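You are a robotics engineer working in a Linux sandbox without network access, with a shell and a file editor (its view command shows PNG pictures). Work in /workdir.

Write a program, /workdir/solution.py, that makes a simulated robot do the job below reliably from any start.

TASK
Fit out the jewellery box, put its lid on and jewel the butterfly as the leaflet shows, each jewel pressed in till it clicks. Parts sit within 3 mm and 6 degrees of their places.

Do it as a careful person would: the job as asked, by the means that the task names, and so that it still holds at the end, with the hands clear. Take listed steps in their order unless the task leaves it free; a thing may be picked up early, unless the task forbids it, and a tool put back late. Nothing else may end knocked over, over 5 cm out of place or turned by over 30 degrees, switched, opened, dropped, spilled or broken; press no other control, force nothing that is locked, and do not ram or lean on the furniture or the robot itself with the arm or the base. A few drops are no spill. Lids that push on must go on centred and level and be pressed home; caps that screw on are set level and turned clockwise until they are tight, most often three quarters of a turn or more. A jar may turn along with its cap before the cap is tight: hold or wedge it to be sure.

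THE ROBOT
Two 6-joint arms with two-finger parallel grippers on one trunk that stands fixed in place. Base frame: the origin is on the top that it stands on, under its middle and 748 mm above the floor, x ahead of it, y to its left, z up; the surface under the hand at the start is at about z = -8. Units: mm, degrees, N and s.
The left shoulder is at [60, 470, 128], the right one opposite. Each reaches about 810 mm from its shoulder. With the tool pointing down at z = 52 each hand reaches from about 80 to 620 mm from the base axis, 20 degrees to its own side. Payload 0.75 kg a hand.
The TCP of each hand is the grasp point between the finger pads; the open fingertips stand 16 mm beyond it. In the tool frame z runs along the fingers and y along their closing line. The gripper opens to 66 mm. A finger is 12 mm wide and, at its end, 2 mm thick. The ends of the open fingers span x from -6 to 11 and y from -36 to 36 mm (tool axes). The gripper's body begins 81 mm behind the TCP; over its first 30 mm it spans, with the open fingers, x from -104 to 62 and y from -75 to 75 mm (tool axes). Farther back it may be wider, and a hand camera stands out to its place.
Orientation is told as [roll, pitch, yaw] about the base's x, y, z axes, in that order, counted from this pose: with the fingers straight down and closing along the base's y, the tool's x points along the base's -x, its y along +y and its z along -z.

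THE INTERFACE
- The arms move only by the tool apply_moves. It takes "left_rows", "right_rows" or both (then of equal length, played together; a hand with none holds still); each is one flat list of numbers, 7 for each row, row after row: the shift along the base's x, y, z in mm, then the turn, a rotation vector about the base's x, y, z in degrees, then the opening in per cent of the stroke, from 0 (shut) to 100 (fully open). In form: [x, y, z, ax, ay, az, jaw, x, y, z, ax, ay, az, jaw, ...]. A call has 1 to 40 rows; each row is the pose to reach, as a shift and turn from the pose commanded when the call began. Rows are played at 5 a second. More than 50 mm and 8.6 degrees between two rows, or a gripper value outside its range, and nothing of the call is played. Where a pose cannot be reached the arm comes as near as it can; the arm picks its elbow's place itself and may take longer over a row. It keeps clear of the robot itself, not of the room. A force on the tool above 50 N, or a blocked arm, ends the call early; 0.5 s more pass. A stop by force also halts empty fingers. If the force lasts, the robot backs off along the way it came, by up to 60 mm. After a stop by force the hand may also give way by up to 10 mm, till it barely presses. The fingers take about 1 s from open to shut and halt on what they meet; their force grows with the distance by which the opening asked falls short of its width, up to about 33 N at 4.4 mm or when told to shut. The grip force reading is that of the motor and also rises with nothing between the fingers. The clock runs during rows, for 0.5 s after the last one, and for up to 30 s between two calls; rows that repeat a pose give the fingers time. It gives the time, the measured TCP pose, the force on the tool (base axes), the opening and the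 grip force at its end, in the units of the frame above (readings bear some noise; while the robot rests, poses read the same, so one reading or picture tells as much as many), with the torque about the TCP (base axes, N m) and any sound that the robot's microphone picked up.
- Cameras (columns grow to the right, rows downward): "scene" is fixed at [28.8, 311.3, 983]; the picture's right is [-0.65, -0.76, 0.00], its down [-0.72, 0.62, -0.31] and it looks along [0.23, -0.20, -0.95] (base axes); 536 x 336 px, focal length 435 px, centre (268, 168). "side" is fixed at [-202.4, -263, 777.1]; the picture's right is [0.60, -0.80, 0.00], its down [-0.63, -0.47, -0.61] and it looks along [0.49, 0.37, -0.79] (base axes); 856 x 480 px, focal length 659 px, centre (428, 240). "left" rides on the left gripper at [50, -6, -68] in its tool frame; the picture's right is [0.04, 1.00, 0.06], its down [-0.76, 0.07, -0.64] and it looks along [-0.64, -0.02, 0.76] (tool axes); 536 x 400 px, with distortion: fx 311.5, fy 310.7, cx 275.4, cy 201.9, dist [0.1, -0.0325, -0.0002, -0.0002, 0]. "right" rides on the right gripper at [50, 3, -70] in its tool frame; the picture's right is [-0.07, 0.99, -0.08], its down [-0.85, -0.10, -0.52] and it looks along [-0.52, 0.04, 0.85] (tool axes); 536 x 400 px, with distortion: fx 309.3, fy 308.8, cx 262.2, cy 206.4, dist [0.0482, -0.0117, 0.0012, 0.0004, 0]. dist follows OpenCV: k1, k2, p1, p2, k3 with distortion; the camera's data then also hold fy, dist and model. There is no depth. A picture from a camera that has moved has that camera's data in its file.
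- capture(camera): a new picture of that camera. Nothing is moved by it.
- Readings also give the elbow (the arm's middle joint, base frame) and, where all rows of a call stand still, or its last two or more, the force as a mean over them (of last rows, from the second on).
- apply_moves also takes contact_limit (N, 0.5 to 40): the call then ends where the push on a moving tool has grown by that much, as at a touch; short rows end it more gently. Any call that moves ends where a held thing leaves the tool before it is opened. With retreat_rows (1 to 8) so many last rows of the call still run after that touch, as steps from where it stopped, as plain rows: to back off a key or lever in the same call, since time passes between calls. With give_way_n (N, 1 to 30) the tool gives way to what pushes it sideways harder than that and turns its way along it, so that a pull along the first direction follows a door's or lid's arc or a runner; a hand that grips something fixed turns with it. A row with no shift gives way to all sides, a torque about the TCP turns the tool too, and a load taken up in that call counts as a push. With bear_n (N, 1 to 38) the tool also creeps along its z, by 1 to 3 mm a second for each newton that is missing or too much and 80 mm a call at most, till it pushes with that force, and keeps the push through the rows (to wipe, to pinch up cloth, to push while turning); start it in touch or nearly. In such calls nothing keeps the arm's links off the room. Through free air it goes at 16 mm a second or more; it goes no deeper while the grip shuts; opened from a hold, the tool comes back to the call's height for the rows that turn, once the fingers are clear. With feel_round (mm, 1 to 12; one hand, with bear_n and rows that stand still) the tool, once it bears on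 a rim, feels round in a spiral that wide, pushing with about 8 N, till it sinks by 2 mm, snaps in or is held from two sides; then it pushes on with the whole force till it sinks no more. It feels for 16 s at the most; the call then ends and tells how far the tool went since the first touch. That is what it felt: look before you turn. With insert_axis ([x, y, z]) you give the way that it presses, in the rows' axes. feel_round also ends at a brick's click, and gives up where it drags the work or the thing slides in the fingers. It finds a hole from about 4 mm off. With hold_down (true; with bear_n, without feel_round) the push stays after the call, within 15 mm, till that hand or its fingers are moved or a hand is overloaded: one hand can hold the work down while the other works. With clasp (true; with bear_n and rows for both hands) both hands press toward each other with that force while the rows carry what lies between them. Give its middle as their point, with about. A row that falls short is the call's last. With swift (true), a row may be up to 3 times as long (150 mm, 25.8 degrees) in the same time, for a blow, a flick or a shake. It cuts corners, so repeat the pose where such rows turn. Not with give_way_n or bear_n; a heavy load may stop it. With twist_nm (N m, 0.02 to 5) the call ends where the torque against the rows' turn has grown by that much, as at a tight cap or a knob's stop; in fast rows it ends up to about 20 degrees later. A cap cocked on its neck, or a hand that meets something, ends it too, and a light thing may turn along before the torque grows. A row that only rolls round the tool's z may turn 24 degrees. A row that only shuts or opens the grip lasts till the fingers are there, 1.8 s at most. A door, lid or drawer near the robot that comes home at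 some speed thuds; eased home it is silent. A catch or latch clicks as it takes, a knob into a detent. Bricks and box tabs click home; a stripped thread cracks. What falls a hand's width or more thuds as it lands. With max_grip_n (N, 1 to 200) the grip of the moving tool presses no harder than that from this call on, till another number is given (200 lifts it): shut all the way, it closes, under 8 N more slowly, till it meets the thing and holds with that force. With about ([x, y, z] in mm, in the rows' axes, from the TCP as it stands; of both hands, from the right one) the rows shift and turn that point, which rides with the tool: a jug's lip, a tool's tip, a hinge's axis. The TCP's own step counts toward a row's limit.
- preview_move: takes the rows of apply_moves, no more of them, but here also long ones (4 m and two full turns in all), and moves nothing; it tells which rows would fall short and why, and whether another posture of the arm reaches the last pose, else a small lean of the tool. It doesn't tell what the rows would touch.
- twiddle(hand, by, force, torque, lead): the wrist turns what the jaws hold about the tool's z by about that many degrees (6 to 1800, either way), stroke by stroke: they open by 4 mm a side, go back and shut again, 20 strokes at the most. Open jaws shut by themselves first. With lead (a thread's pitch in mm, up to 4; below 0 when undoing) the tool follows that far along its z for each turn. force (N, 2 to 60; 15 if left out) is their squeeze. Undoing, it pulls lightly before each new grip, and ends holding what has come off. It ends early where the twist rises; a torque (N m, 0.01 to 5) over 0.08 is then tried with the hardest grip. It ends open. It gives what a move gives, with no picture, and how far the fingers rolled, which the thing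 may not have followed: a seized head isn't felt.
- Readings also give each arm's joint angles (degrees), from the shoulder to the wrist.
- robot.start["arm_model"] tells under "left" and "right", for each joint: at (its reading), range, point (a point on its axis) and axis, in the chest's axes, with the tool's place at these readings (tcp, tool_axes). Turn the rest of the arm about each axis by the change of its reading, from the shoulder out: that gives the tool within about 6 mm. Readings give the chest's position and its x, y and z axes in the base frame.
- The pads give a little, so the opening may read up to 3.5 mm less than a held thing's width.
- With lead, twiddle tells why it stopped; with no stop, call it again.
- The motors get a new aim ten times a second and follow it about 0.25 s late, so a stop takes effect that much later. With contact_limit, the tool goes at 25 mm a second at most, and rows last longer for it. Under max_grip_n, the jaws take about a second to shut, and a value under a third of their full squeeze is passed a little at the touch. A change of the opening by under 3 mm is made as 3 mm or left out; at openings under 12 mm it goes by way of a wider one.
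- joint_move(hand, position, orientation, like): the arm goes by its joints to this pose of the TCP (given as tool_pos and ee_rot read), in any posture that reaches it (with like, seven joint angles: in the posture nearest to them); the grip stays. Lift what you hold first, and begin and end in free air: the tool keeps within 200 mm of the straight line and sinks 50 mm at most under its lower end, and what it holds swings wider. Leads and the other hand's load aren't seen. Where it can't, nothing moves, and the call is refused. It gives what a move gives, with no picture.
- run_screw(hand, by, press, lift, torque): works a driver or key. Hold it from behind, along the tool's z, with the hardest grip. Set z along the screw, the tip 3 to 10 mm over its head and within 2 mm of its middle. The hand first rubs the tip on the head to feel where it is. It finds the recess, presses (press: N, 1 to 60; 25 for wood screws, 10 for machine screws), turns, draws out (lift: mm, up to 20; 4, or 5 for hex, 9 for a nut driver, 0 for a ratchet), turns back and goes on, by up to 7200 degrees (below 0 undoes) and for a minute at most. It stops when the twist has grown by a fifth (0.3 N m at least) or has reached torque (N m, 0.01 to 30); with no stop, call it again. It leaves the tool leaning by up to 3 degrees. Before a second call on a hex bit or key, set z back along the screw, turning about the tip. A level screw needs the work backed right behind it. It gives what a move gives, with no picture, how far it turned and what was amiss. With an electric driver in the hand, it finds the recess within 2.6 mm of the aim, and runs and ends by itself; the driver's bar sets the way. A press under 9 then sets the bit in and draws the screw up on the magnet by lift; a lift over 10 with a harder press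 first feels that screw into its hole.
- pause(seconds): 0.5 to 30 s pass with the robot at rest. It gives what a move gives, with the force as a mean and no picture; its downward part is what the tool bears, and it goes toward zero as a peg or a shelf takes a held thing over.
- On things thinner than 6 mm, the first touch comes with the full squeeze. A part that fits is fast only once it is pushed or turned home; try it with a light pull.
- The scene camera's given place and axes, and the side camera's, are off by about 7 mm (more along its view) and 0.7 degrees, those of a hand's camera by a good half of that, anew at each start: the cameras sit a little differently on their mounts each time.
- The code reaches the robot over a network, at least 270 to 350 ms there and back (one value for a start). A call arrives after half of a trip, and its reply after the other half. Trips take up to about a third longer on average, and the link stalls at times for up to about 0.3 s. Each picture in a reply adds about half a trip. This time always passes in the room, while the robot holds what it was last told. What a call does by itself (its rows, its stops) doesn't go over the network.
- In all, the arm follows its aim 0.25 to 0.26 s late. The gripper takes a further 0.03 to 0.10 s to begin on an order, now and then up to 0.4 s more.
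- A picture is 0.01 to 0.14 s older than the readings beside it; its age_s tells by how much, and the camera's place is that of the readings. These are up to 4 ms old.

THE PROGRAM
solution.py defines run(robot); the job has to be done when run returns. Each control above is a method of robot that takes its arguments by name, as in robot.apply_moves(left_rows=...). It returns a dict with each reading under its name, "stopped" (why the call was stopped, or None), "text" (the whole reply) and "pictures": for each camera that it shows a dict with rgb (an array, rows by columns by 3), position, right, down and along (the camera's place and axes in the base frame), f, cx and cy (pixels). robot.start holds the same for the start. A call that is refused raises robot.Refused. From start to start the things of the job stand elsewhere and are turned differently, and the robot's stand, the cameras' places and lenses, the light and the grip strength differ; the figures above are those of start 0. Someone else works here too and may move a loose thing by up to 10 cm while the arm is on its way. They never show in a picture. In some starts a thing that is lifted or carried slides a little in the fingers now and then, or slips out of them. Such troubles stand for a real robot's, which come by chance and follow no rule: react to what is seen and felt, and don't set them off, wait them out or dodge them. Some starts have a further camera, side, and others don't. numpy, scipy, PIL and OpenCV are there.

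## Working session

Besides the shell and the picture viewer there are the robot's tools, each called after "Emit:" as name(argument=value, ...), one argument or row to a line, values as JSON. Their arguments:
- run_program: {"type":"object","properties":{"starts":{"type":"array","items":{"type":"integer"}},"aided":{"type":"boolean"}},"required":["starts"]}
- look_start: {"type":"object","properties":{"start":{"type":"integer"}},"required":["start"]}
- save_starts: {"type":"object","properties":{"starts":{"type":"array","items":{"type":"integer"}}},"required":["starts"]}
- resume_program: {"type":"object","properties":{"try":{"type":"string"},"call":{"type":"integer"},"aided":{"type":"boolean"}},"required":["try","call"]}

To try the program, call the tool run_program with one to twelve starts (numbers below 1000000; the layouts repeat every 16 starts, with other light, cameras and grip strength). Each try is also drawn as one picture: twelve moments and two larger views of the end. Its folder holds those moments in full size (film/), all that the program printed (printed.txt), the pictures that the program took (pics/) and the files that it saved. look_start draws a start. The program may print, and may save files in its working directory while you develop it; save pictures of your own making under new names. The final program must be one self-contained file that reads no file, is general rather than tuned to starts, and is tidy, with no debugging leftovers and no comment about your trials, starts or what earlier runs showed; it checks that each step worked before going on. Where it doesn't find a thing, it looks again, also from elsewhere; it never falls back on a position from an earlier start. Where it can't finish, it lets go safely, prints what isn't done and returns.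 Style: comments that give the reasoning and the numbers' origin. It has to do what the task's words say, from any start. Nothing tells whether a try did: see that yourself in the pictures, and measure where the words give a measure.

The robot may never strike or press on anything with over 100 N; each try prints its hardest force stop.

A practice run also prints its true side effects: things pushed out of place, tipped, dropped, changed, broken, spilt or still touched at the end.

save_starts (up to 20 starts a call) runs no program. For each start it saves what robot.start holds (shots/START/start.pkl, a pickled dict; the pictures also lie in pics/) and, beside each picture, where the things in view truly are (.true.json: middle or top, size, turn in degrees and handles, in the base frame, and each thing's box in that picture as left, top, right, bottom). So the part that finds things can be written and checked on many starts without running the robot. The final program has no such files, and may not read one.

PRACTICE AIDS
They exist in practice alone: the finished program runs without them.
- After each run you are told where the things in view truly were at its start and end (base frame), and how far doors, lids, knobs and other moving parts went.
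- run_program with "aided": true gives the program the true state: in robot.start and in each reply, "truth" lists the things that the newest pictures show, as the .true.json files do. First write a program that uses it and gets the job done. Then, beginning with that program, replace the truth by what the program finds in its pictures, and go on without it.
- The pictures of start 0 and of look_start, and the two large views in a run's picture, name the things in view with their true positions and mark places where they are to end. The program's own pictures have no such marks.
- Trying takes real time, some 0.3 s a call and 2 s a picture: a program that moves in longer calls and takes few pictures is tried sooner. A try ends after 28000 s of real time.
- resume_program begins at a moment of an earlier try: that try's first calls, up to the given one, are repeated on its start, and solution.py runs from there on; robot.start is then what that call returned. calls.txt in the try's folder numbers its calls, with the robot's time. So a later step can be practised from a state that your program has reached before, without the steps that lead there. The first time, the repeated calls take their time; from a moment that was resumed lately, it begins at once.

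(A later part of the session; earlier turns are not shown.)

View /workdir/v/scenes0.png

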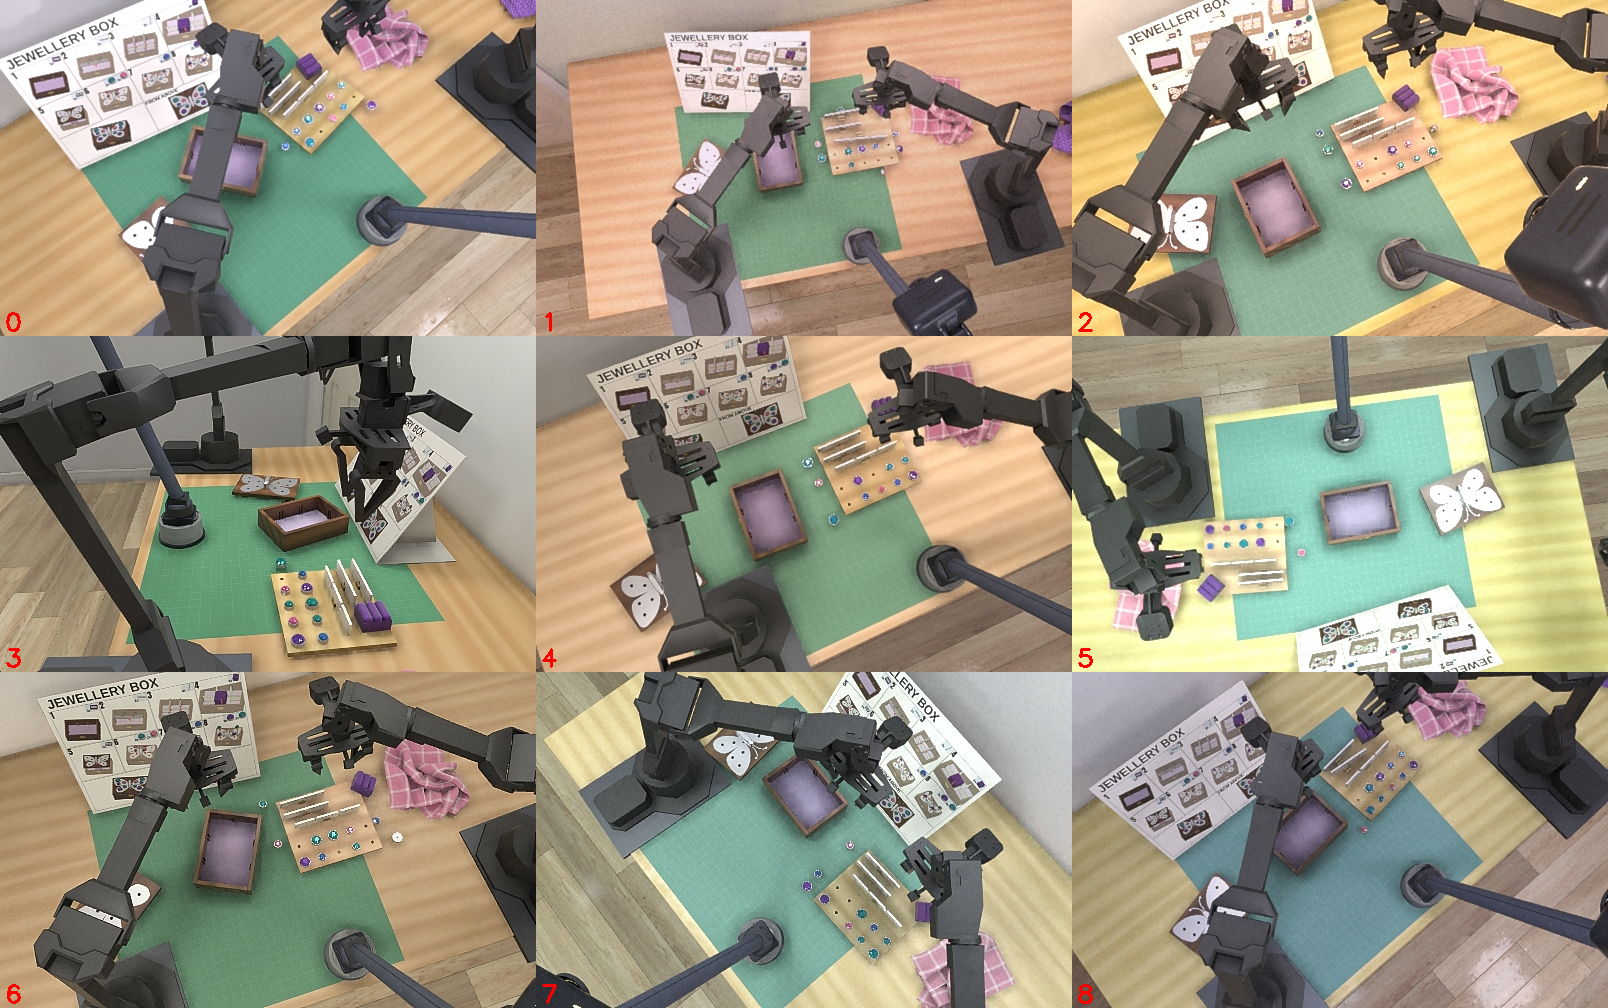

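View /workdir/v/scenes1.png

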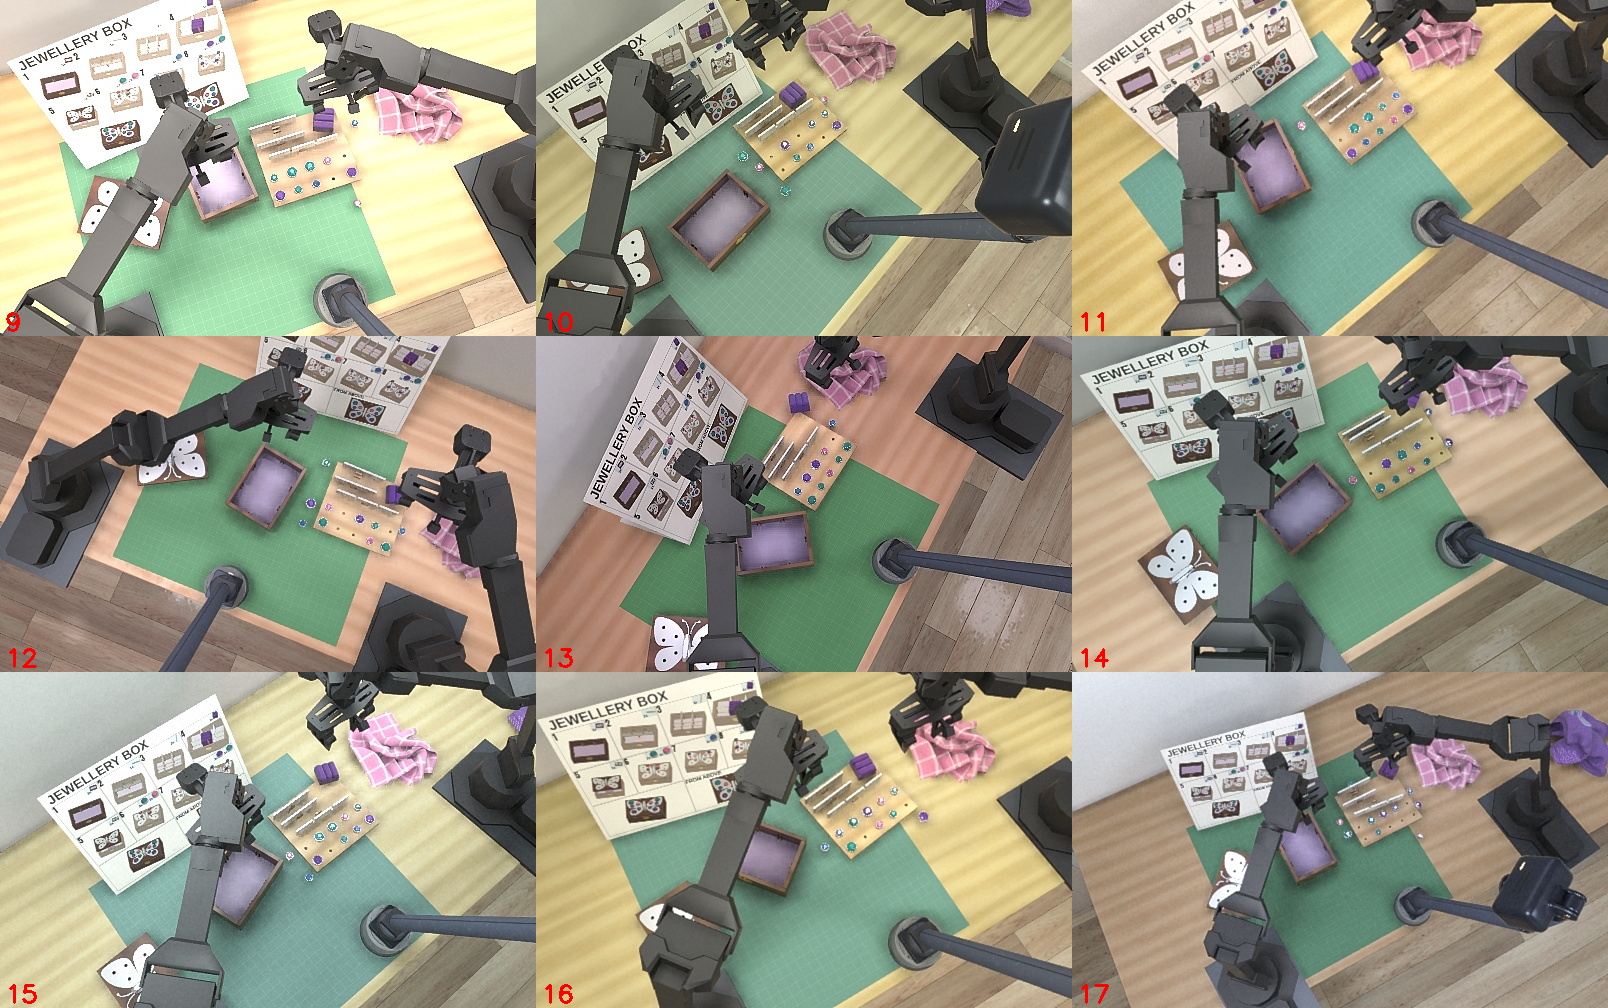

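```bash
cd /workdir && cat > truth.py <<'E'
import json,glob
def things(s):
    out={}
    for f in sorted(glob.glob(f'shots/{s}/pics/*.true.json')):
        for t in json.load(open(f))['things']:
            out[(t['name'],tuple(t.get('centre',t.get('top',[]))))]=t
    return list(out.values())
if __name__=='__main__':
  import pickle
  for s in range(20):
    d=pickle.load(open(f'shots/{s}/start.pkl','rb'))
    print('==',s,list(d['pictures']),d['left_tool_pos'],d['right_tool_pos'],d['arm_model']['left']['point'][1],d['arm_model']['right']['point'][1],d['chest position'])
    for t in things(s):
        if 'jewel ' in t['name']+' ' : continue
        print('   ',t['name'],t['centre'],t['size'],t['yaw'],t['tilt'],t['foot_top_z'],{k:v for k,v in t.items() if k not in('name','centre','size','yaw','tilt','foot_top_z','box')} or '')
    print('   ','; '.join(f"{t['name'][:-6]} {[int(v) for v in t['centre']]}{'' if t['tilt']==0 else ' TILT %d'%t['tilt']}" for t in things(s) if 'jewel ' in t['name']+' '))
E
python3 truth.py
```

```text
== 0 ['scene', 'right', 'left', 'side'] [337.3, 102.5, 215.9] [317.4, -152.0, 215.8] [60.0, 470.0, 0.0] [60.0, -470.0, 0.0] [0.1, -0.3, 128.2]
    walnut jewellery box [338.0, 182.0, 17.0] [180.0, 130.0, 50.0] -143.0 0 [-8.0, 42.0] 
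    butterfly lid [277.0, 400.0, 10.0] [180.0, 130.0, 37.0] 4.0 0 [-8.0, 29.0] 
    long divider [343.0, -77.0, 17.0] [161.0, 4.0, 28.0] 97.0 0 [3.0, 31.0] 
    short divider [368.0, -31.0, 17.0] [111.0, 4.0, 28.0] 97.0 0 [3.0, 31.0] 
    short divider [398.0, -28.0, 17.0] [111.0, 4.0, 28.0] 97.0 0 [3.0, 31.0] 
    purple ring pad [397.0, -137.0, 18.0] [45.0, 50.0, 31.0] -96.0 0 [3.0, 34.0] 
    large teal [246, -4, 7]; large teal [293, -40, 7]; small pink [302, -124, 7]; small pink [256, -87, 7]; small blue [277, 46, 1]; small blue [288, 1, 7]; large purple [221, -186, 2]; large purple [298, -82, 7]; small teal [261, -129, 7]; small teal [307, -166, 7]
== 1 ['scene', 'right', 'left', 'side'] [317.8, 153.5, 259.4] [333.3, -115.9, 222.2] [60.0, 470.0, 0.0] [60.0, -470.0, 0.0] [-0.1, 0.1, 127.9]
    walnut jewellery box [312.0, 174.0, 23.0] [180.0, 130.0, 50.0] 175.0 0 [-2.0, 48.0] 
    butterfly lid [324.0, 387.0, 16.0] [180.0, 130.0, 37.0] -46.0 0 [-2.0, 35.0] 
    long divider [306.0, -86.0, 23.0] [161.0, 4.0, 28.0] 81.0 0 [9.0, 37.0] 
    short divider [356.0, -48.0, 23.0] [111.0, 4.0, 28.0] 86.0 0 [9.0, 37.0] 
    short divider [398.0, -56.0, 23.0] [111.0, 4.0, 28.0] 86.0 0 [9.0, 37.0] 
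    purple ring pad [390.0, -180.0, 25.0] [45.0, 50.0, 31.0] -61.0 0 [9.0, 40.0] 
    large teal [281, 41, 8]; large teal [280, -42, 13]; small pink [193, -125, 7] TILT 93; small pink [327, 40, 8]; small blue [274, -126, 13]; small blue [298, -198, 8]; large purple [248, -195, 8] TILT 32; large purple [277, -84, 13]; small teal [238, -39, 13]; small teal [414, -56, 8]
== 2 ['scene', 'right', 'left', 'side'] [307.8, 173.3, 257.9] [332.2, -118.7, 222.1] [60.0, 470.0, 0.0] [60.0, -470.0, 0.0] [0.0, 0.1, 128.1]
    walnut jewellery box [218.0, 207.0, 23.0] [180.0, 130.0, 50.0] -175.0 0 [-2.0, 48.0] 
    butterfly lid [275.0, 429.0, 17.0] [180.0, 130.0, 37.0] 66.0 0 [-2.0, 35.0] 
    long divider [292.0, -86.0, 23.0] [161.0, 4.0, 28.0] 92.0 0 [9.0, 37.0] 
    short divider [321.0, -43.0, 23.0] [111.0, 4.0, 28.0] 92.0 0 [9.0, 37.0] 
    short divider [351.0, -42.0, 23.0] [111.0, 4.0, 28.0] 92.0 0 [9.0, 37.0] 
    purple ring pad [358.0, -176.0, 25.0] [45.0, 50.0, 31.0] -74.0 0 [9.0, 40.0] 
    large teal [306, 49, 8]; large teal [208, -174, 14]; small pink [243, -4, 13]; small pink [248, -130, 13]; small blue [353, 50, 8]; small blue [264, -207, 7] TILT 93; large purple [246, -88, 14]; large purple [212, 42, 8]; small teal [206, -132, 13]; small teal [204, -90, 13]
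== 3 ['scene', 'right', 'left', 'side'] [396.1, 470.8, 276.0] [306.3, -364.5, 280.1] [60.0, 470.0, 0.0] [60.0, -470.0, 0.0] [-0.1, -0.1, 128.1]
    walnut jewellery box [291.0, 21.0, 19.0] [180.0, 130.0, 50.0] -154.0 0 [-6.0, 44.0] 
    butterfly lid [212.0, 249.0, 12.0] [180.0, 130.0, 37.0] -12.0 0 [-6.0, 31.0] 
    long divider [323.0, -256.0, 19.0] [161.0, 4.0, 28.0] 95.0 0 [5.0, 33.0] 
    short divider [349.0, -212.0, 19.0] [111.0, 4.0, 28.0] 95.0 0 [5.0, 33.0] 
    short divider [378.0, -209.0, 19.0] [111.0, 4.0, 28.0] 95.0 0 [5.0, 33.0] 
    purple ring pad [377.0, -304.0, 21.0] [45.0, 50.0, 31.0] 97.0 0 [5.0, 36.0] 
    large teal [229, -129, 4]; large teal [277, -261, 9]; small pink [231, -223, 9]; small pink [239, -306, 9]; small blue [269, -177, 9]; small blue [285, -344, 9]; large purple [243, -348, 9]; large purple [273, -219, 9]; small teal [281, -302, 9]; small teal [235, -264, 9]
== 4 ['scene', 'right', 'left', 'side'] [317.1, 431.2, 289.7] [288.9, 3.3, 216.9] [60.0, 470.0, 0.0] [60.0, -470.0, 0.0] [-0.1, -0.1, 128.1]
    walnut jewellery box [271.0, 318.0, 18.0] [180.0, 130.0, 50.0] 177.0 0 [-7.0, 43.0] 
    butterfly lid [224.0, 609.0, 12.0] [180.0, 130.0, 37.0] 105.0 0 [-7.0, 30.0] 
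    long divider [311.0, 49.0, 19.0] [161.0, 4.0, 28.0] 91.0 0 [5.0, 33.0] 
    short divider [340.0, 91.0, 19.0] [111.0, 4.0, 28.0] 91.0 0 [5.0, 33.0] 
    short divider [370.0, 92.0, 19.0] [111.0, 4.0, 28.0] 91.0 0 [5.0, 33.0] 
    purple ring pad [407.0, -46.0, 15.0] [45.0, 50.0, 31.0] -8.0 19 [-7.0, 37.0] 
    large teal [202, 181, 4]; large teal [354, 182, 4]; small pink [223, 48, 8]; small pink [298, 177, 3]; small blue [222, 90, 8]; small blue [224, 6, 8]; large purple [224, -36, 9]; large purple [264, 90, 9]; small teal [266, -36, 8]; small teal [266, 6, 8]
== 5 ['scene', 'right', 'left', 'side'] [396.3, 469.5, 268.7] [295.8, -376.6, 274.1] [60.0, 470.0, 0.0] [60.0, -470.0, 0.0] [-0.0, -0.1, 128.0]
    walnut jewellery box [219.0, 3.0, 16.0] [180.0, 130.0, 50.0] 91.0 0 [-9.0, 41.0] 
    butterfly lid [222.0, 268.0, 10.0] [180.0, 130.0, 37.0] -76.0 0 [-9.0, 28.0] 
    long divider [295.0, -300.0, 16.0] [161.0, 4.0, 28.0] 85.0 0 [2.0, 30.0] 
    short divider [328.0, -260.0, 16.0] [111.0, 4.0, 28.0] 85.0 0 [2.0, 30.0] 
    short divider [348.0, -263.0, 16.0] [111.0, 4.0, 28.0] 86.0 0 [2.0, 30.0] 
    purple ring pad [344.0, -388.0, 18.0] [45.0, 50.0, 31.0] 41.0 0 [2.0, 33.0] 
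    large teal [211, -176, 1]; large teal [249, -296, 7]; small pink [203, -334, 6]; small pink [293, -156, 1]; small blue [207, -292, 6]; small blue [242, -379, 6]; large purple [200, -376, 7]; large purple [252, -254, 7]; small teal [211, -250, 6]; small teal [245, -337, 6]
== 6 ['scene', 'right', 'left', 'side'] [372.4, 187.0, 219.2] [343.7, -77.6, 218.1] [60.0, 470.0, 0.0] [60.0, -470.0, 0.0] [-0.2, -0.0, 127.9]
    walnut jewellery box [309.0, 168.0, 20.0] [180.0, 130.0, 50.0] 152.0 0 [-5.0, 45.0] 
    butterfly lid [287.0, 452.0, 13.0] [180.0, 130.0, 37.0] -54.0 0 [-5.0, 32.0] 
    long divider [309.0, -76.0, 20.0] [161.0, 4.0, 28.0] 87.0 0 [6.0, 34.0] 
    short divider [341.0, -36.0, 20.0] [111.0, 4.0, 28.0] 87.0 0 [6.0, 34.0] 
    short divider [371.0, -38.0, 20.0] [111.0, 4.0, 28.0] 87.0 0 [6.0, 34.0] 
    purple ring pad [357.0, -194.0, 18.0] [45.0, 50.0, 31.0] -40.0 16 [-6.0, 42.0] 
    large teal [265, -32, 10]; large teal [263, -74, 10]; small pink [261, -116, 10]; small pink [290, 55, 4]; small blue [223, -30, 10]; small blue [262, -184, 3] TILT 45; large purple [205, -214, 5] TILT 180; large purple [226, 12, 10]; small teal [219, -113, 10]; small teal [397, 52, 4]
== 7 ['scene', 'right', 'left', 'side'] [329.3, 124.4, 242.5] [332.7, -116.7, 219.0] [60.0, 470.0, 0.0] [60.0, -470.0, 0.0] [0.1, -0.0, 128.0]
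    walnut jewellery box [297.0, 223.0, 20.0] [180.0, 130.0, 50.0] 91.0 0 [-5.0, 45.0] 
    butterfly lid [263.0, 436.0, 13.0] [180.0, 130.0, 37.0] -168.0 0 [-5.0, 32.0] 
    long divider [274.0, -89.0, 20.0] [161.0, 4.0, 28.0] 95.0 0 [6.0, 34.0] 
    short divider [300.0, -44.0, 20.0] [111.0, 4.0, 28.0] 95.0 0 [6.0, 34.0] 
    short divider [330.0, -42.0, 20.0] [111.0, 4.0, 28.0] 95.0 0 [6.0, 34.0] 
    purple ring pad [352.0, -182.0, 21.0] [45.0, 50.0, 31.0] 48.0 0 [6.0, 37.0] 
    large teal [193, -180, 10]; large teal [228, -93, 10]; small pink [186, -97, 10]; small pink [309, 54, 4]; small blue [203, 45, 4]; small blue [231, -135, 10]; large purple [178, -13, 10]; large purple [163, 37, 5]; small teal [190, -139, 10]; small teal [235, -177, 10]
== 8 ['scene', 'right', 'left', 'side'] [334.4, 110.7, 215.4] [321.6, -143.3, 215.7] [60.0, 470.0, 0.0] [60.0, -470.0, 0.0] [-0.1, -0.0, 128.0]
    walnut jewellery box [293.0, 136.0, 16.0] [180.0, 130.0, 50.0] 95.0 0 [-9.0, 41.0] 
    butterfly lid [279.0, 439.0, 10.0] [180.0, 130.0, 37.0] -77.0 0 [-9.0, 28.0] 
    long divider [326.0, -104.0, 16.0] [161.0, 4.0, 28.0] 96.0 0 [2.0, 30.0] 
    short divider [362.0, -71.0, 16.0] [111.0, 4.0, 28.0] -95.0 0 [2.0, 30.0] 
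    short divider [391.0, -64.0, 16.0] [111.0, 4.0, 28.0] 95.0 0 [2.0, 30.0] 
    purple ring pad [397.0, -164.0, 18.0] [45.0, 50.0, 31.0] -9.0 0 [2.0, 33.0] 
    large teal [230, -30, 7]; large teal [276, -67, 7]; small pink [238, -113, 6]; small pink [203, 16, 1]; small blue [243, -155, 6]; small blue [285, -151, 6]; large purple [247, -197, 7]; large purple [280, -109, 7]; small teal [289, -192, 6]; small teal [234, -71, 6]
== 9 ['scene', 'right', 'left', 'side'] [308.5, 171.4, 246.8] [334.5, -111.1, 216.6] [60.0, 470.0, 0.0] [60.0, -470.0, 0.0] [0.0, -0.0, 127.9]
    walnut jewellery box [348.0, 143.0, 18.0] [180.0, 130.0, 50.0] -179.0 0 [-7.0, 43.0] 
    butterfly lid [345.0, 353.0, 11.0] [180.0, 130.0, 37.0] 56.0 0 [-7.0, 30.0] 
    long divider [332.0, -59.0, 18.0] [161.0, 4.0, 28.0] 86.0 0 [4.0, 32.0] 
    short divider [365.0, -19.0, 18.0] [111.0, 4.0, 28.0] 86.0 0 [4.0, 32.0] 
    short divider [407.0, -16.0, 18.0] [111.0, 4.0, 28.0] 85.0 0 [4.0, 32.0] 
    purple ring pad [374.0, -128.0, 20.0] [45.0, 50.0, 31.0] 63.0 0 [4.0, 35.0] 
    large teal [289, -14, 9]; large teal [286, -56, 9]; small pink [170, -121, 2] TILT 93; small pink [284, -98, 8]; small blue [244, -53, 8]; small blue [343, -194, 3]; large purple [239, -137, 9]; large purple [250, 30, 9]; small teal [292, 28, 8]; small teal [247, -11, 8]
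== 10 ['scene', 'right', 'left', 'side'] [312.5, 165.4, 279.9] [338.1, -98.8, 223.2] [60.0, 470.0, 0.0] [60.0, -470.0, 0.0] [-0.1, 0.1, 128.0]
    walnut jewellery box [213.0, 184.0, 24.0] [180.0, 130.0, 50.0] -85.0 0 [-1.0, 49.0] 
    butterfly lid [285.0, 423.0, 18.0] [180.0, 130.0, 37.0] -106.0 0 [-1.0, 36.0] 
    long divider [294.0, -85.0, 24.0] [161.0, 4.0, 28.0] 86.0 0 [10.0, 38.0] 
    short divider [326.0, -44.0, 24.0] [111.0, 4.0, 28.0] 88.0 0 [10.0, 38.0] 
    short divider [356.0, -45.0, 24.0] [111.0, 4.0, 28.0] 88.0 0 [10.0, 38.0] 
    purple ring pad [332.0, -142.0, 26.0] [45.0, 50.0, 31.0] -178.0 0 [10.0, 41.0] 
    large teal [167, 32, 10]; large teal [296, 49, 10]; small pink [277, -195, 8] TILT 48; small pink [250, 39, 9]; small blue [247, -125, 14]; small blue [206, -81, 14]; large purple [203, -165, 15]; large purple [250, -41, 15]; small teal [208, -39, 14]; small teal [245, -167, 14]
== 11 ['scene', 'right', 'left', 'side'] [355.7, 217.3, 223.3] [329.2, -125.0, 250.3] [60.0, 470.0, 0.0] [60.0, -470.0, 0.0] [0.0, -0.0, 128.0]
    walnut jewellery box [350.0, 194.0, 23.0] [180.0, 130.0, 50.0] -16.0 0 [-2.0, 48.0] 
    butterfly lid [277.0, 440.0, 17.0] [180.0, 130.0, 37.0] 79.0 0 [-2.0, 35.0] 
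    long divider [328.0, -57.0, 24.0] [161.0, 4.0, 28.0] 88.0 0 [10.0, 38.0] 
    short divider [361.0, -17.0, 24.0] [111.0, 4.0, 28.0] 86.0 0 [10.0, 38.0] 
    short divider [391.0, -19.0, 24.0] [111.0, 4.0, 28.0] 86.0 0 [10.0, 38.0] 
    purple ring pad [370.0, -126.0, 25.0] [45.0, 50.0, 31.0] 166.0 0 [10.0, 41.0] 
    large teal [285, -12, 14]; large teal [282, -54, 14]; small pink [238, -94, 13]; small pink [374, 73, 8]; small blue [243, -10, 13]; small blue [277, -138, 13]; large purple [235, -135, 14]; large purple [246, 32, 14]; small teal [279, -96, 13]; small teal [240, -52, 13]
== 12 ['scene', 'right', 'left', 'side'] [351.2, 27.8, 215.2] [298.5, -293.2, 304.0] [60.0, 470.0, 0.0] [60.0, -470.0, 0.0] [0.1, -0.3, 128.1]
    walnut jewellery box [266.0, 6.0, 17.0] [180.0, 130.0, 50.0] 172.0 0 [-8.0, 42.0] 
    butterfly lid [245.0, 264.0, 11.0] [180.0, 130.0, 37.0] 120.0 0 [-8.0, 29.0] 
    long divider [331.0, -241.0, 17.0] [161.0, 4.0, 28.0] 91.0 0 [3.0, 31.0] 
    short divider [360.0, -198.0, 17.0] [111.0, 4.0, 28.0] 91.0 0 [3.0, 31.0] 
    short divider [401.0, -206.0, 17.0] [111.0, 4.0, 28.0] 90.0 0 [3.0, 31.0] 
    purple ring pad [379.0, -306.0, 19.0] [45.0, 50.0, 31.0] 18.0 0 [3.0, 34.0] 
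    large teal [241, -159, 8]; large teal [246, -327, 8]; small pink [245, -285, 7]; small pink [283, -158, 7]; small blue [220, -114, 2]; small blue [300, -353, 2]; large purple [285, -242, 8]; large purple [275, -114, 3]; small teal [287, -284, 7]; small teal [390, -110, 2]
== 13 ['scene', 'right', 'left', 'side'] [328.3, 126.8, 220.4] [352.0, -223.3, 221.1] [60.0, 470.0, 0.0] [60.0, -470.0, 0.0] [-0.1, -0.3, 127.9]
    walnut jewellery box [263.0, 138.0, 21.0] [180.0, 130.0, 50.0] 44.0 0 [-4.0, 46.0] 
    butterfly lid [284.0, 441.0, 15.0] [180.0, 130.0, 37.0] -148.0 0 [-4.0, 33.0] 
    long divider [342.0, -87.0, 22.0] [161.0, 4.0, 28.0] 93.0 0 [8.0, 36.0] 
    short divider [370.0, -43.0, 22.0] [111.0, 4.0, 28.0] 93.0 0 [8.0, 36.0] 
    short divider [400.0, -42.0, 22.0] [111.0, 4.0, 28.0] -87.0 0 [8.0, 36.0] 
    purple ring pad [429.0, -203.0, 18.0] [45.0, 50.0, 31.0] -46.0 19 [-4.0, 40.0] 
    large teal [250, -7, 12]; large teal [258, -175, 12]; small pink [254, -91, 11]; small pink [298, -131, 11]; small blue [292, -5, 11]; small blue [326, -207, 6]; large purple [296, -89, 12]; large purple [294, -47, 12]; small teal [252, -49, 11]; small teal [256, -133, 11]
== 14 ['scene', 'right', 'left', 'side'] [323.5, 265.2, 280.0] [287.5, -29.7, 244.5] [60.0, 470.0, 0.0] [60.0, -470.0, 0.0] [-0.2, 0.0, 128.1]
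    walnut jewellery box [274.0, 239.0, 22.0] [180.0, 130.0, 50.0] -85.0 0 [-3.0, 47.0] 
    butterfly lid [312.0, 539.0, 15.0] [180.0, 130.0, 37.0] -177.0 0 [-3.0, 34.0] 
    long divider [289.0, -22.0, 22.0] [161.0, 4.0, 28.0] 84.0 0 [8.0, 36.0] 
    short divider [334.0, 8.0, 22.0] [111.0, 4.0, 28.0] 86.0 0 [8.0, 36.0] 
    short divider [353.0, 13.0, 22.0] [111.0, 4.0, 28.0] 84.0 0 [8.0, 36.0] 
    purple ring pad [348.0, -121.0, 23.0] [45.0, 50.0, 31.0] -148.0 0 [8.0, 39.0] 
    large teal [210, 70, 12]; large teal [243, -18, 12]; small pink [202, -13, 12]; small pink [263, 110, 7]; small blue [239, -59, 12]; small blue [290, -133, 5] TILT 44; large purple [203, -124, 7] TILT 38; large purple [248, 24, 12]; small teal [197, -55, 12]; small teal [206, 29, 12]
== 15 ['scene', 'right', 'left', 'side'] [317.5, 153.1, 216.9] [326.7, -133.2, 266.0] [60.0, 470.0, 0.0] [60.0, -470.0, 0.0] [0.1, 0.1, 128.0]
    walnut jewellery box [304.0, 167.0, 18.0] [180.0, 130.0, 50.0] 105.0 0 [-7.0, 43.0] 
    butterfly lid [268.0, 462.0, 11.0] [180.0, 130.0, 37.0] -2.0 0 [-7.0, 30.0] 
    long divider [293.0, -92.0, 18.0] [161.0, 4.0, 28.0] 84.0 0 [4.0, 32.0] 
    short divider [335.0, -53.0, 18.0] [111.0, 4.0, 28.0] 87.0 0 [4.0, 32.0] 
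    short divider [365.0, -55.0, 18.0] [111.0, 4.0, 28.0] 87.0 0 [4.0, 32.0] 
    purple ring pad [370.0, -183.0, 20.0] [45.0, 50.0, 31.0] -25.0 0 [4.0, 35.0] 
    large teal [259, -49, 9]; large teal [257, -91, 9]; small pink [254, -133, 8]; small pink [273, 35, 3]; small blue [203, 39, 3]; small blue [212, -130, 8]; large purple [220, -5, 9]; large purple [210, -172, 9]; small teal [252, -175, 8]; small teal [215, -88, 8]
== 16 ['scene', 'right', 'left', 'side'] [336.2, 107.2, 259.0] [308.0, -172.2, 237.3] [60.0, 470.0, 0.0] [60.0, -470.0, 0.0] [0.0, 0.2, 128.1]
    walnut jewellery box [338.0, 182.0, 17.0] [180.0, 130.0, 50.0] -143.0 0 [-8.0, 42.0] 
    butterfly lid [277.0, 400.0, 10.0] [180.0, 130.0, 37.0] 4.0 0 [-8.0, 29.0] 
    long divider [343.0, -77.0, 17.0] [161.0, 4.0, 28.0] 97.0 0 [3.0, 31.0] 
    short divider [368.0, -31.0, 17.0] [111.0, 4.0, 28.0] 97.0 0 [3.0, 31.0] 
    short divider [398.0, -28.0, 17.0] [111.0, 4.0, 28.0] 97.0 0 [3.0, 31.0] 
    purple ring pad [397.0, -137.0, 18.0] [45.0, 50.0, 31.0] -96.0 0 [3.0, 34.0] 
    large teal [246, -4, 7]; large teal [293, -40, 7]; small pink [302, -124, 7]; small pink [256, -87, 7]; small blue [277, 46, 1]; small blue [288, 1, 7]; large purple [221, -186, 2]; large purple [298, -82, 7]; small teal [261, -129, 7]; small teal [307, -166, 7]
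== 17 ['scene', 'right', 'left', 'side'] [305.2, 178.6, 288.7] [341.0, -90.4, 222.1] [60.0, 470.0, 0.0] [60.0, -470.0, 0.0] [-0.0, -0.0, 128.1]
    walnut jewellery box [312.0, 174.0, 23.0] [180.0, 130.0, 50.0] 175.0 0 [-2.0, 48.0] 
    butterfly lid [324.0, 387.0, 16.0] [180.0, 130.0, 37.0] -46.0 0 [-2.0, 35.0] 
    long divider [306.0, -86.0, 23.0] [161.0, 4.0, 28.0] 81.0 0 [9.0, 37.0] 
    short divider [356.0, -48.0, 23.0] [111.0, 4.0, 28.0] 86.0 0 [9.0, 37.0] 
    short divider [398.0, -56.0, 23.0] [111.0, 4.0, 28.0] 86.0 0 [9.0, 37.0] 
    purple ring pad [389.0, -180.0, 25.0] [45.0, 50.0, 31.0] -61.0 0 [9.0, 40.0] 
    large teal [282, 41, 8]; large teal [280, -42, 13]; small pink [163, -141, 7] TILT 93; small pink [327, 40, 8]; small blue [274, -126, 13]; small blue [297, -198, 8]; large purple [247, -192, 8] TILT 38; large purple [277, -84, 13]; small teal [238, -39, 13]; small teal [414, -56, 8]
== 18 ['scene', 'right', 'left', 'side'] [317.5, 155.1, 262.7] [338.7, -98.9, 221.9] [60.0, 470.0, 0.0] [60.0, -470.0, 0.0] [0.0, 0.0, 128.0]
    walnut jewellery box [218.0, 207.0, 23.0] [180.0, 130.0, 50.0] -175.0 0 [-2.0, 48.0] 
    butterfly lid [275.0, 429.0, 17.0] [180.0, 130.0, 37.0] 66.0 0 [-2.0, 35.0] 
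    long divider [292.0, -86.0, 23.0] [161.0, 4.0, 28.0] 92.0 0 [9.0, 37.0] 
    short divider [321.0, -43.0, 23.0] [111.0, 4.0, 28.0] 92.0 0 [9.0, 37.0] 
    short divider [351.0, -42.0, 23.0] [111.0, 4.0, 28.0] 92.0 0 [9.0, 37.0] 
    purple ring pad [358.0, -176.0, 25.0] [45.0, 50.0, 31.0] -74.0 0 [9.0, 40.0] 
    large teal [306, 49, 8]; large teal [208, -174, 14]; small pink [243, -4, 13]; small pink [248, -130, 13]; small blue [353, 50, 8]; small blue [277, -240, 7] TILT 93; large purple [246, -88, 14]; large purple [212, 42, 8]; small teal [206, -132, 13]; small teal [204, -90, 13]
== 19 ['scene', 'right', 'left', 'side'] [396.0, 470.7, 274.4] [295.1, -413.7, 278.7] [60.0, 470.0, 0.0] [60.0, -470.0, 0.0] [-0.2, -0.1, 127.9]
    walnut jewellery box [291.0, 21.0, 19.0] [180.0, 130.0, 50.0] -154.0 0 [-6.0, 44.0] 
    butterfly lid [212.0, 249.0, 12.0] [180.0, 130.0, 37.0] -12.0 0 [-6.0, 31.0] 
    long divider [323.0, -256.0, 19.0] [161.0, 4.0, 28.0] 95.0 0 [5.0, 33.0] 
    short divider [349.0, -211.0, 19.0] [111.0, 4.0, 28.0] 95.0 0 [5.0, 33.0] 
    short divider [378.0, -209.0, 19.0] [111.0, 4.0, 28.0] 95.0 0 [5.0, 33.0] 
    purple ring pad [377.0, -304.0, 21.0] [45.0, 50.0, 31.0] 97.0 0 [5.0, 36.0] 
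    large teal [229, -129, 4]; large teal [277, -260, 9]; small pink [231, -223, 9]; small pink [239, -306, 9]; small blue [269, -177, 9]; small blue [285, -344, 9]; large purple [243, -348, 9]; large purple [273, -219, 9]; small teal [281, -302, 9]; small teal [235, -264, 9]
```

Emit:
look_start(
  start=6,
)

```text
time_s: 0.0
left_tool_pos: [372.4, 187.0, 219.2]
left_ee_rot: [0.6, 0.6, -0.3]
left_wrist_force: [0.5, 0.9, 0.1]
left_ft_torque: [0.01, 0.02, -0.02]
left_finger_gap: 66.1
left_grasp_force: 0.0
left_joint angles: [42.2, 12.9, 0.0, 74.9, 0.0, 93.1, 41.8]
left_elbow: [152.0, 386.0, 407.0]
right_tool_pos: [343.7, -77.6, 218.1]
right_ee_rot: [-0.7, 0.6, 0.2]
right_wrist_force: [-0.4, 0.6, -0.2]
right_ft_torque: [-0.01, -0.07, -0.01]
right_finger_gap: 66.1
right_grasp_force: 0.0
right_joint angles: [54.1, 27.6, 0.0, 52.5, 0.1, 100.9, 53.9]
right_elbow: [172.9, -314.9, 365.8]
chest position: [-0.2, -0.0, 127.9]
chest axes: [[1.0, 0.0003, 0.0], [-0.0003, 1.0, 0.0], [0.0, 0.0, 1.0]]
pictures: runs/002_start6/pics/000_scene.png, runs/002_start6/pics/000_right.png, runs/002_start6/pics/000_left.png, runs/002_start6/pics/000_side.png
```

```bash
cd /workdir && python3 -c "
import cv2,numpy as np
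for g in range(4):
  ims=[]
  for s in range(g*4,g*4+4):
    im=cv2.imread(f'shots/{s}/pics/000_side.png'); print(s,im.shape, open(f'shots/{s}/pics/000_side.json').read())
    cv2.putText(im,str(s),(5,470),0,0.8,(0,0,255),2)
    ims.append(im)
  cv2.imwrite(f'v/sides{g}.png',np.vstack([np.hstack(ims[i*2:i*2+2]) for i in range(2)]))
"; cat shots/[0-5]/pics/000_left.json; echo;  cat shots/[0-5]/pics/000_right.json
```

```text
0 (480, 856, 3) {"position": [-202.4, -263.0, 777.1], "right": [0.602, -0.7985, 0.0], "down": [-0.6298, -0.4747, -0.6149], "along": [0.491, 0.3701, -0.7886], "f": 659.4, "cx": 428.0, "cy": 240.0, "age_s": 0.05}
1 (480, 856, 3) {"position": [-461.2, -289.0, 1055.3], "right": [0.4697, -0.8828, 0.0], "down": [-0.6573, -0.3497, -0.6676], "along": [0.5894, 0.3136, -0.7445], "f": 659.4, "cx": 428.0, "cy": 240.0, "age_s": 0.104}
2 (480, 856, 3) {"position": [-144.9, -433.7, 702.0], "right": [0.8367, -0.5476, 0.0], "down": [-0.3684, -0.5629, -0.7399], "along": [0.4051, 0.6191, -0.6727], "f": 601.4, "cx": 428.0, "cy": 240.0, "age_s": 0.099}
3 (480, 856, 3) {"position": [-179.3, 588.9, 827.7], "right": [-0.7532, -0.6578, 0.0], "down": [-0.4739, 0.5426, -0.6935], "along": [0.4562, -0.5223, -0.7204], "f": 582.4, "cx": 428.0, "cy": 240.0, "age_s": 0.026}
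4 (480, 856, 3) {"position": [-265.8, -155.1, 795.4], "right": [0.4842, -0.875, 0.0], "down": [-0.6676, -0.3694, -0.6464], "along": [0.5655, 0.313, -0.763], "f": 659.4, "cx": 428.0, "cy": 240.0, "age_s": 0.107}
5 (480, 856, 3) {"position": [-240.4, 528.9, 856.5], "right": [-0.7701, -0.6379, 0.0], "down": [-0.4578, 0.5527, -0.6964], "along": [0.4442, -0.5363, -0.7177], "f": 645.5, "cx": 428.0, "cy": 240.0, "age_s": 0.037}
6 (480, 856, 3) {"position": [-300.8, -266.1, 749.6], "right": [0.488, -0.8729, 0.0], "down": [-0.6062, -0.3389, -0.7195], "along": [0.628, 0.3511, -0.6945], "f": 646.3, "cx": 428.0, "cy": 240.0, "age_s": 0.102}
7 (480, 856, 3) {"position": [-387.1, -446.4, 1110.4], "right": [0.6231, -0.7821, 0.0], "down": [-0.6017, -0.4794, -0.6388], "along": [0.4997, 0.3981, -0.7693], "f": 659.4, "cx": 428.0, "cy": 240.0, "age_s": 0.086}
8 (480, 856, 3) {"position": [-247.3, -454.1, 628.0], "right": [0.7002, -0.7139, 0.0], "down": [-0.4022, -0.3944, -0.8262], "along": [0.5899, 0.5785, -0.5633], "f": 659.4, "cx": 428.0, "cy": 240.0, "age_s": 0.127}
9 (480, 856, 3) {"position": [-274.4, 751.4, 1049.5], "right": [-0.7873, -0.6165, 0.0], "down": [-0.4672, 0.5966, -0.6526], "along": [0.4023, -0.5138, -0.7577], "f": 659.4, "cx": 428.0, "cy": 240.0, "age_s": 0.041}
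10 (480, 856, 3) {"position": [-238.3, -427.2, 675.9], "right": [0.7106, -0.7036, 0.0], "down": [-0.4334, -0.4377, -0.7878], "along": [0.5543, 0.5598, -0.6159], "f": 659.4, "cx": 428.0, "cy": 240.0, "age_s": 0.069}
11 (480, 856, 3) {"position": [-241.4, -433.9, 1089.6], "right": [0.7346, -0.6785, 0.0], "down": [-0.5387, -0.5831, -0.6081], "along": [0.4126, 0.4467, -0.7938], "f": 659.4, "cx": 428.0, "cy": 240.0, "age_s": 0.123}
12 (480, 856, 3) {"position": [-278.8, 425.4, 694.1], "right": [-0.6851, -0.7285, 0.0], "down": [-0.4962, 0.4666, -0.7322], "along": [0.5334, -0.5016, -0.6811], "f": 540.1, "cx": 428.0, "cy": 240.0, "age_s": 0.044}
13 (480, 856, 3) {"position": [281.4, -1044.2, 569.9], "right": [1.0, 0.0025, 0.0], "down": [0.001, -0.3998, -0.9166], "along": [-0.0023, 0.9166, -0.3998], "f": 659.4, "cx": 428.0, "cy": 240.0, "age_s": 0.049}
14 (480, 856, 3) {"position": [-235.0, -259.3, 741.7], "right": [0.6469, -0.7626, 0.0], "down": [-0.533, -0.4522, -0.7151], "along": [0.5453, 0.4626, -0.699], "f": 651.7, "cx": 428.0, "cy": 240.0, "age_s": 0.046}
15 (480, 856, 3) {"position": [-161.5, -454.5, 696.9], "right": [0.7903, -0.6127, 0.0], "down": [-0.3967, -0.5117, -0.7621], "along": [0.4669, 0.6023, -0.6475], "f": 629.2, "cx": 428.0, "cy": 240.0, "age_s": 0.043}
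{"position": [288.3, 96.1, 286.4], "right": [-0.0325, 0.9981, -0.0515], "down": [0.7718, 0.0578, 0.6331], "along": [0.635, -0.0192, -0.7723], "f": 311.5, "cx": 275.4, "cy": 201.9, "fy": 310.7, "dist": [0.1, -0.0325, -0.0002, -0.0002, 0], "model": "radial", "age_s": 0.05}{"position": [272.1, 154.6, 332.7], "right": [-0.0009, 0.9986, 0.0539], "down": [0.852, -0.0275, 0.5229], "along": [0.5237, 0.0465, -0.8506], "f": 337.2, "cx": 267.8, "cy": 204.0, "fy": 336.1, "dist": [0.0914, -0.0279, 0.0004, -0.0001, 0], "model": "radial", "age_s": 0.018}{"position": [263.8, 170.8, 326.2], "right": [-0.0879, 0.9956, -0.0319], "down": [0.782, 0.0889, 0.6169], "along": [0.617, 0.0293, -0.7864], "f": 301.4, "cx": 264.5, "cy": 194.9, "fy": 301.4, "dist": [0.0971, -0.0099, 0.0017, 0.0002, 0], "model": "radial", "age_s": 0.101}{"position": [350.0, 473.0, 350.4], "right": [0.031, 0.9989, 0.034], "down": [0.7961, -0.0452, 0.6036], "along": [0.6044, 0.0084, -0.7966], "f": 291.3, "cx": 264.6, "cy": 204.4, "fy": 290.7, "dist": [0.0382, -0.0048, -0.0017, -0.0009, 0], "model": "radial", "age_s": 0.031}{"position": [273.2, 430.3, 360.2], "right": [-0.1349, 0.9906, 0.0226], "down": [0.8582, 0.1055, 0.5023], "along": [0.4953, 0.0872, -0.8644], "f": 311.1, "cx": 274.4, "cy": 189.6, "fy": 310.5, "dist": [0.038, -0.002, -0.0003, -0.0005, 0], "model": "radial", "age_s": 0.109}{"position": [343.8, 471.9, 341.3], "right": [0.0031, 0.9992, -0.0404], "down": [0.835, 0.0196, 0.5498], "along": [0.5502, -0.0354, -0.8343], "f": 310.5, "cx": 263.6, "cy": 208.9, "fy": 310.6, "dist": [0.0951, -0.0313, 0.0005, 0.0012, 0], "model": "radial", "age_s": 0.044}
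{"position": [268.6, -148.1, 286.7], "right": [0.0644, 0.9953, 0.0712], "down": [0.8541, -0.0919, 0.5119], "along": [0.5161, 0.0278, -0.8561], "f": 309.3, "cx": 262.2, "cy": 206.4, "fy": 308.8, "dist": [0.0482, -0.0117, 0.0012, 0.0004, 0], "model": "radial", "age_s": 0.038}{"position": [286.0, -115.1, 290.1], "right": [0.0643, 0.9979, -0.0016], "down": [0.7839, -0.0495, 0.6189], "along": [0.6176, -0.041, -0.7854], "f": 276.8, "cx": 262.7, "cy": 202.3, "fy": 277.0, "dist": [0.064, -0.019, -0.0003, 0.0025, 0], "model": "radial", "age_s": 0.021}{"position": [284.0, -114.6, 294.3], "right": [0.143, 0.9895, -0.0173], "down": [0.8555, -0.1148, 0.505], "along": [0.4978, -0.0871, -0.8629], "f": 312.4, "cx": 271.1, "cy": 204.4, "fy": 312.9, "dist": [0.0492, -0.0122, -0.0014, -0.0021, 0], "model": "radial", "age_s": 0.115}{"position": [252.8, -360.6, 349.6], "right": [0.1393, 0.9902, -0.0114], "down": [0.8355, -0.1113, 0.5382], "along": [0.5317, -0.0845, -0.8427], "f": 317.2, "cx": 275.0, "cy": 197.5, "fy": 317.5, "dist": [0.0661, -0.0066, -0.0002, 0.0016, 0], "model": "radial", "age_s": 0.023}{"position": [240.6, 8.0, 289.7], "right": [0.0053, 0.9982, -0.0596], "down": [0.7787, 0.0333, 0.6265], "along": [0.6274, -0.0497, -0.7771], "f": 342.9, "cx": 270.4, "cy": 202.7, "fy": 343.3, "dist": [0.0506, -0.0055, -0.0002, 0.0006, 0], "model": "radial", "age_s": 0.097}{"position": [245.4, -370.5, 343.9], "right": [0.1145, 0.993, -0.029], "down": [0.8333, -0.08, 0.5469], "along": [0.5408, -0.0869, -0.8367], "f": 278.4, "cx": 266.3, "cy": 200.8, "fy": 279.1, "dist": [0.1, -0.0342, -0.0002, -0.0011, 0], "model": "radial", "age_s": 0.036}
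```

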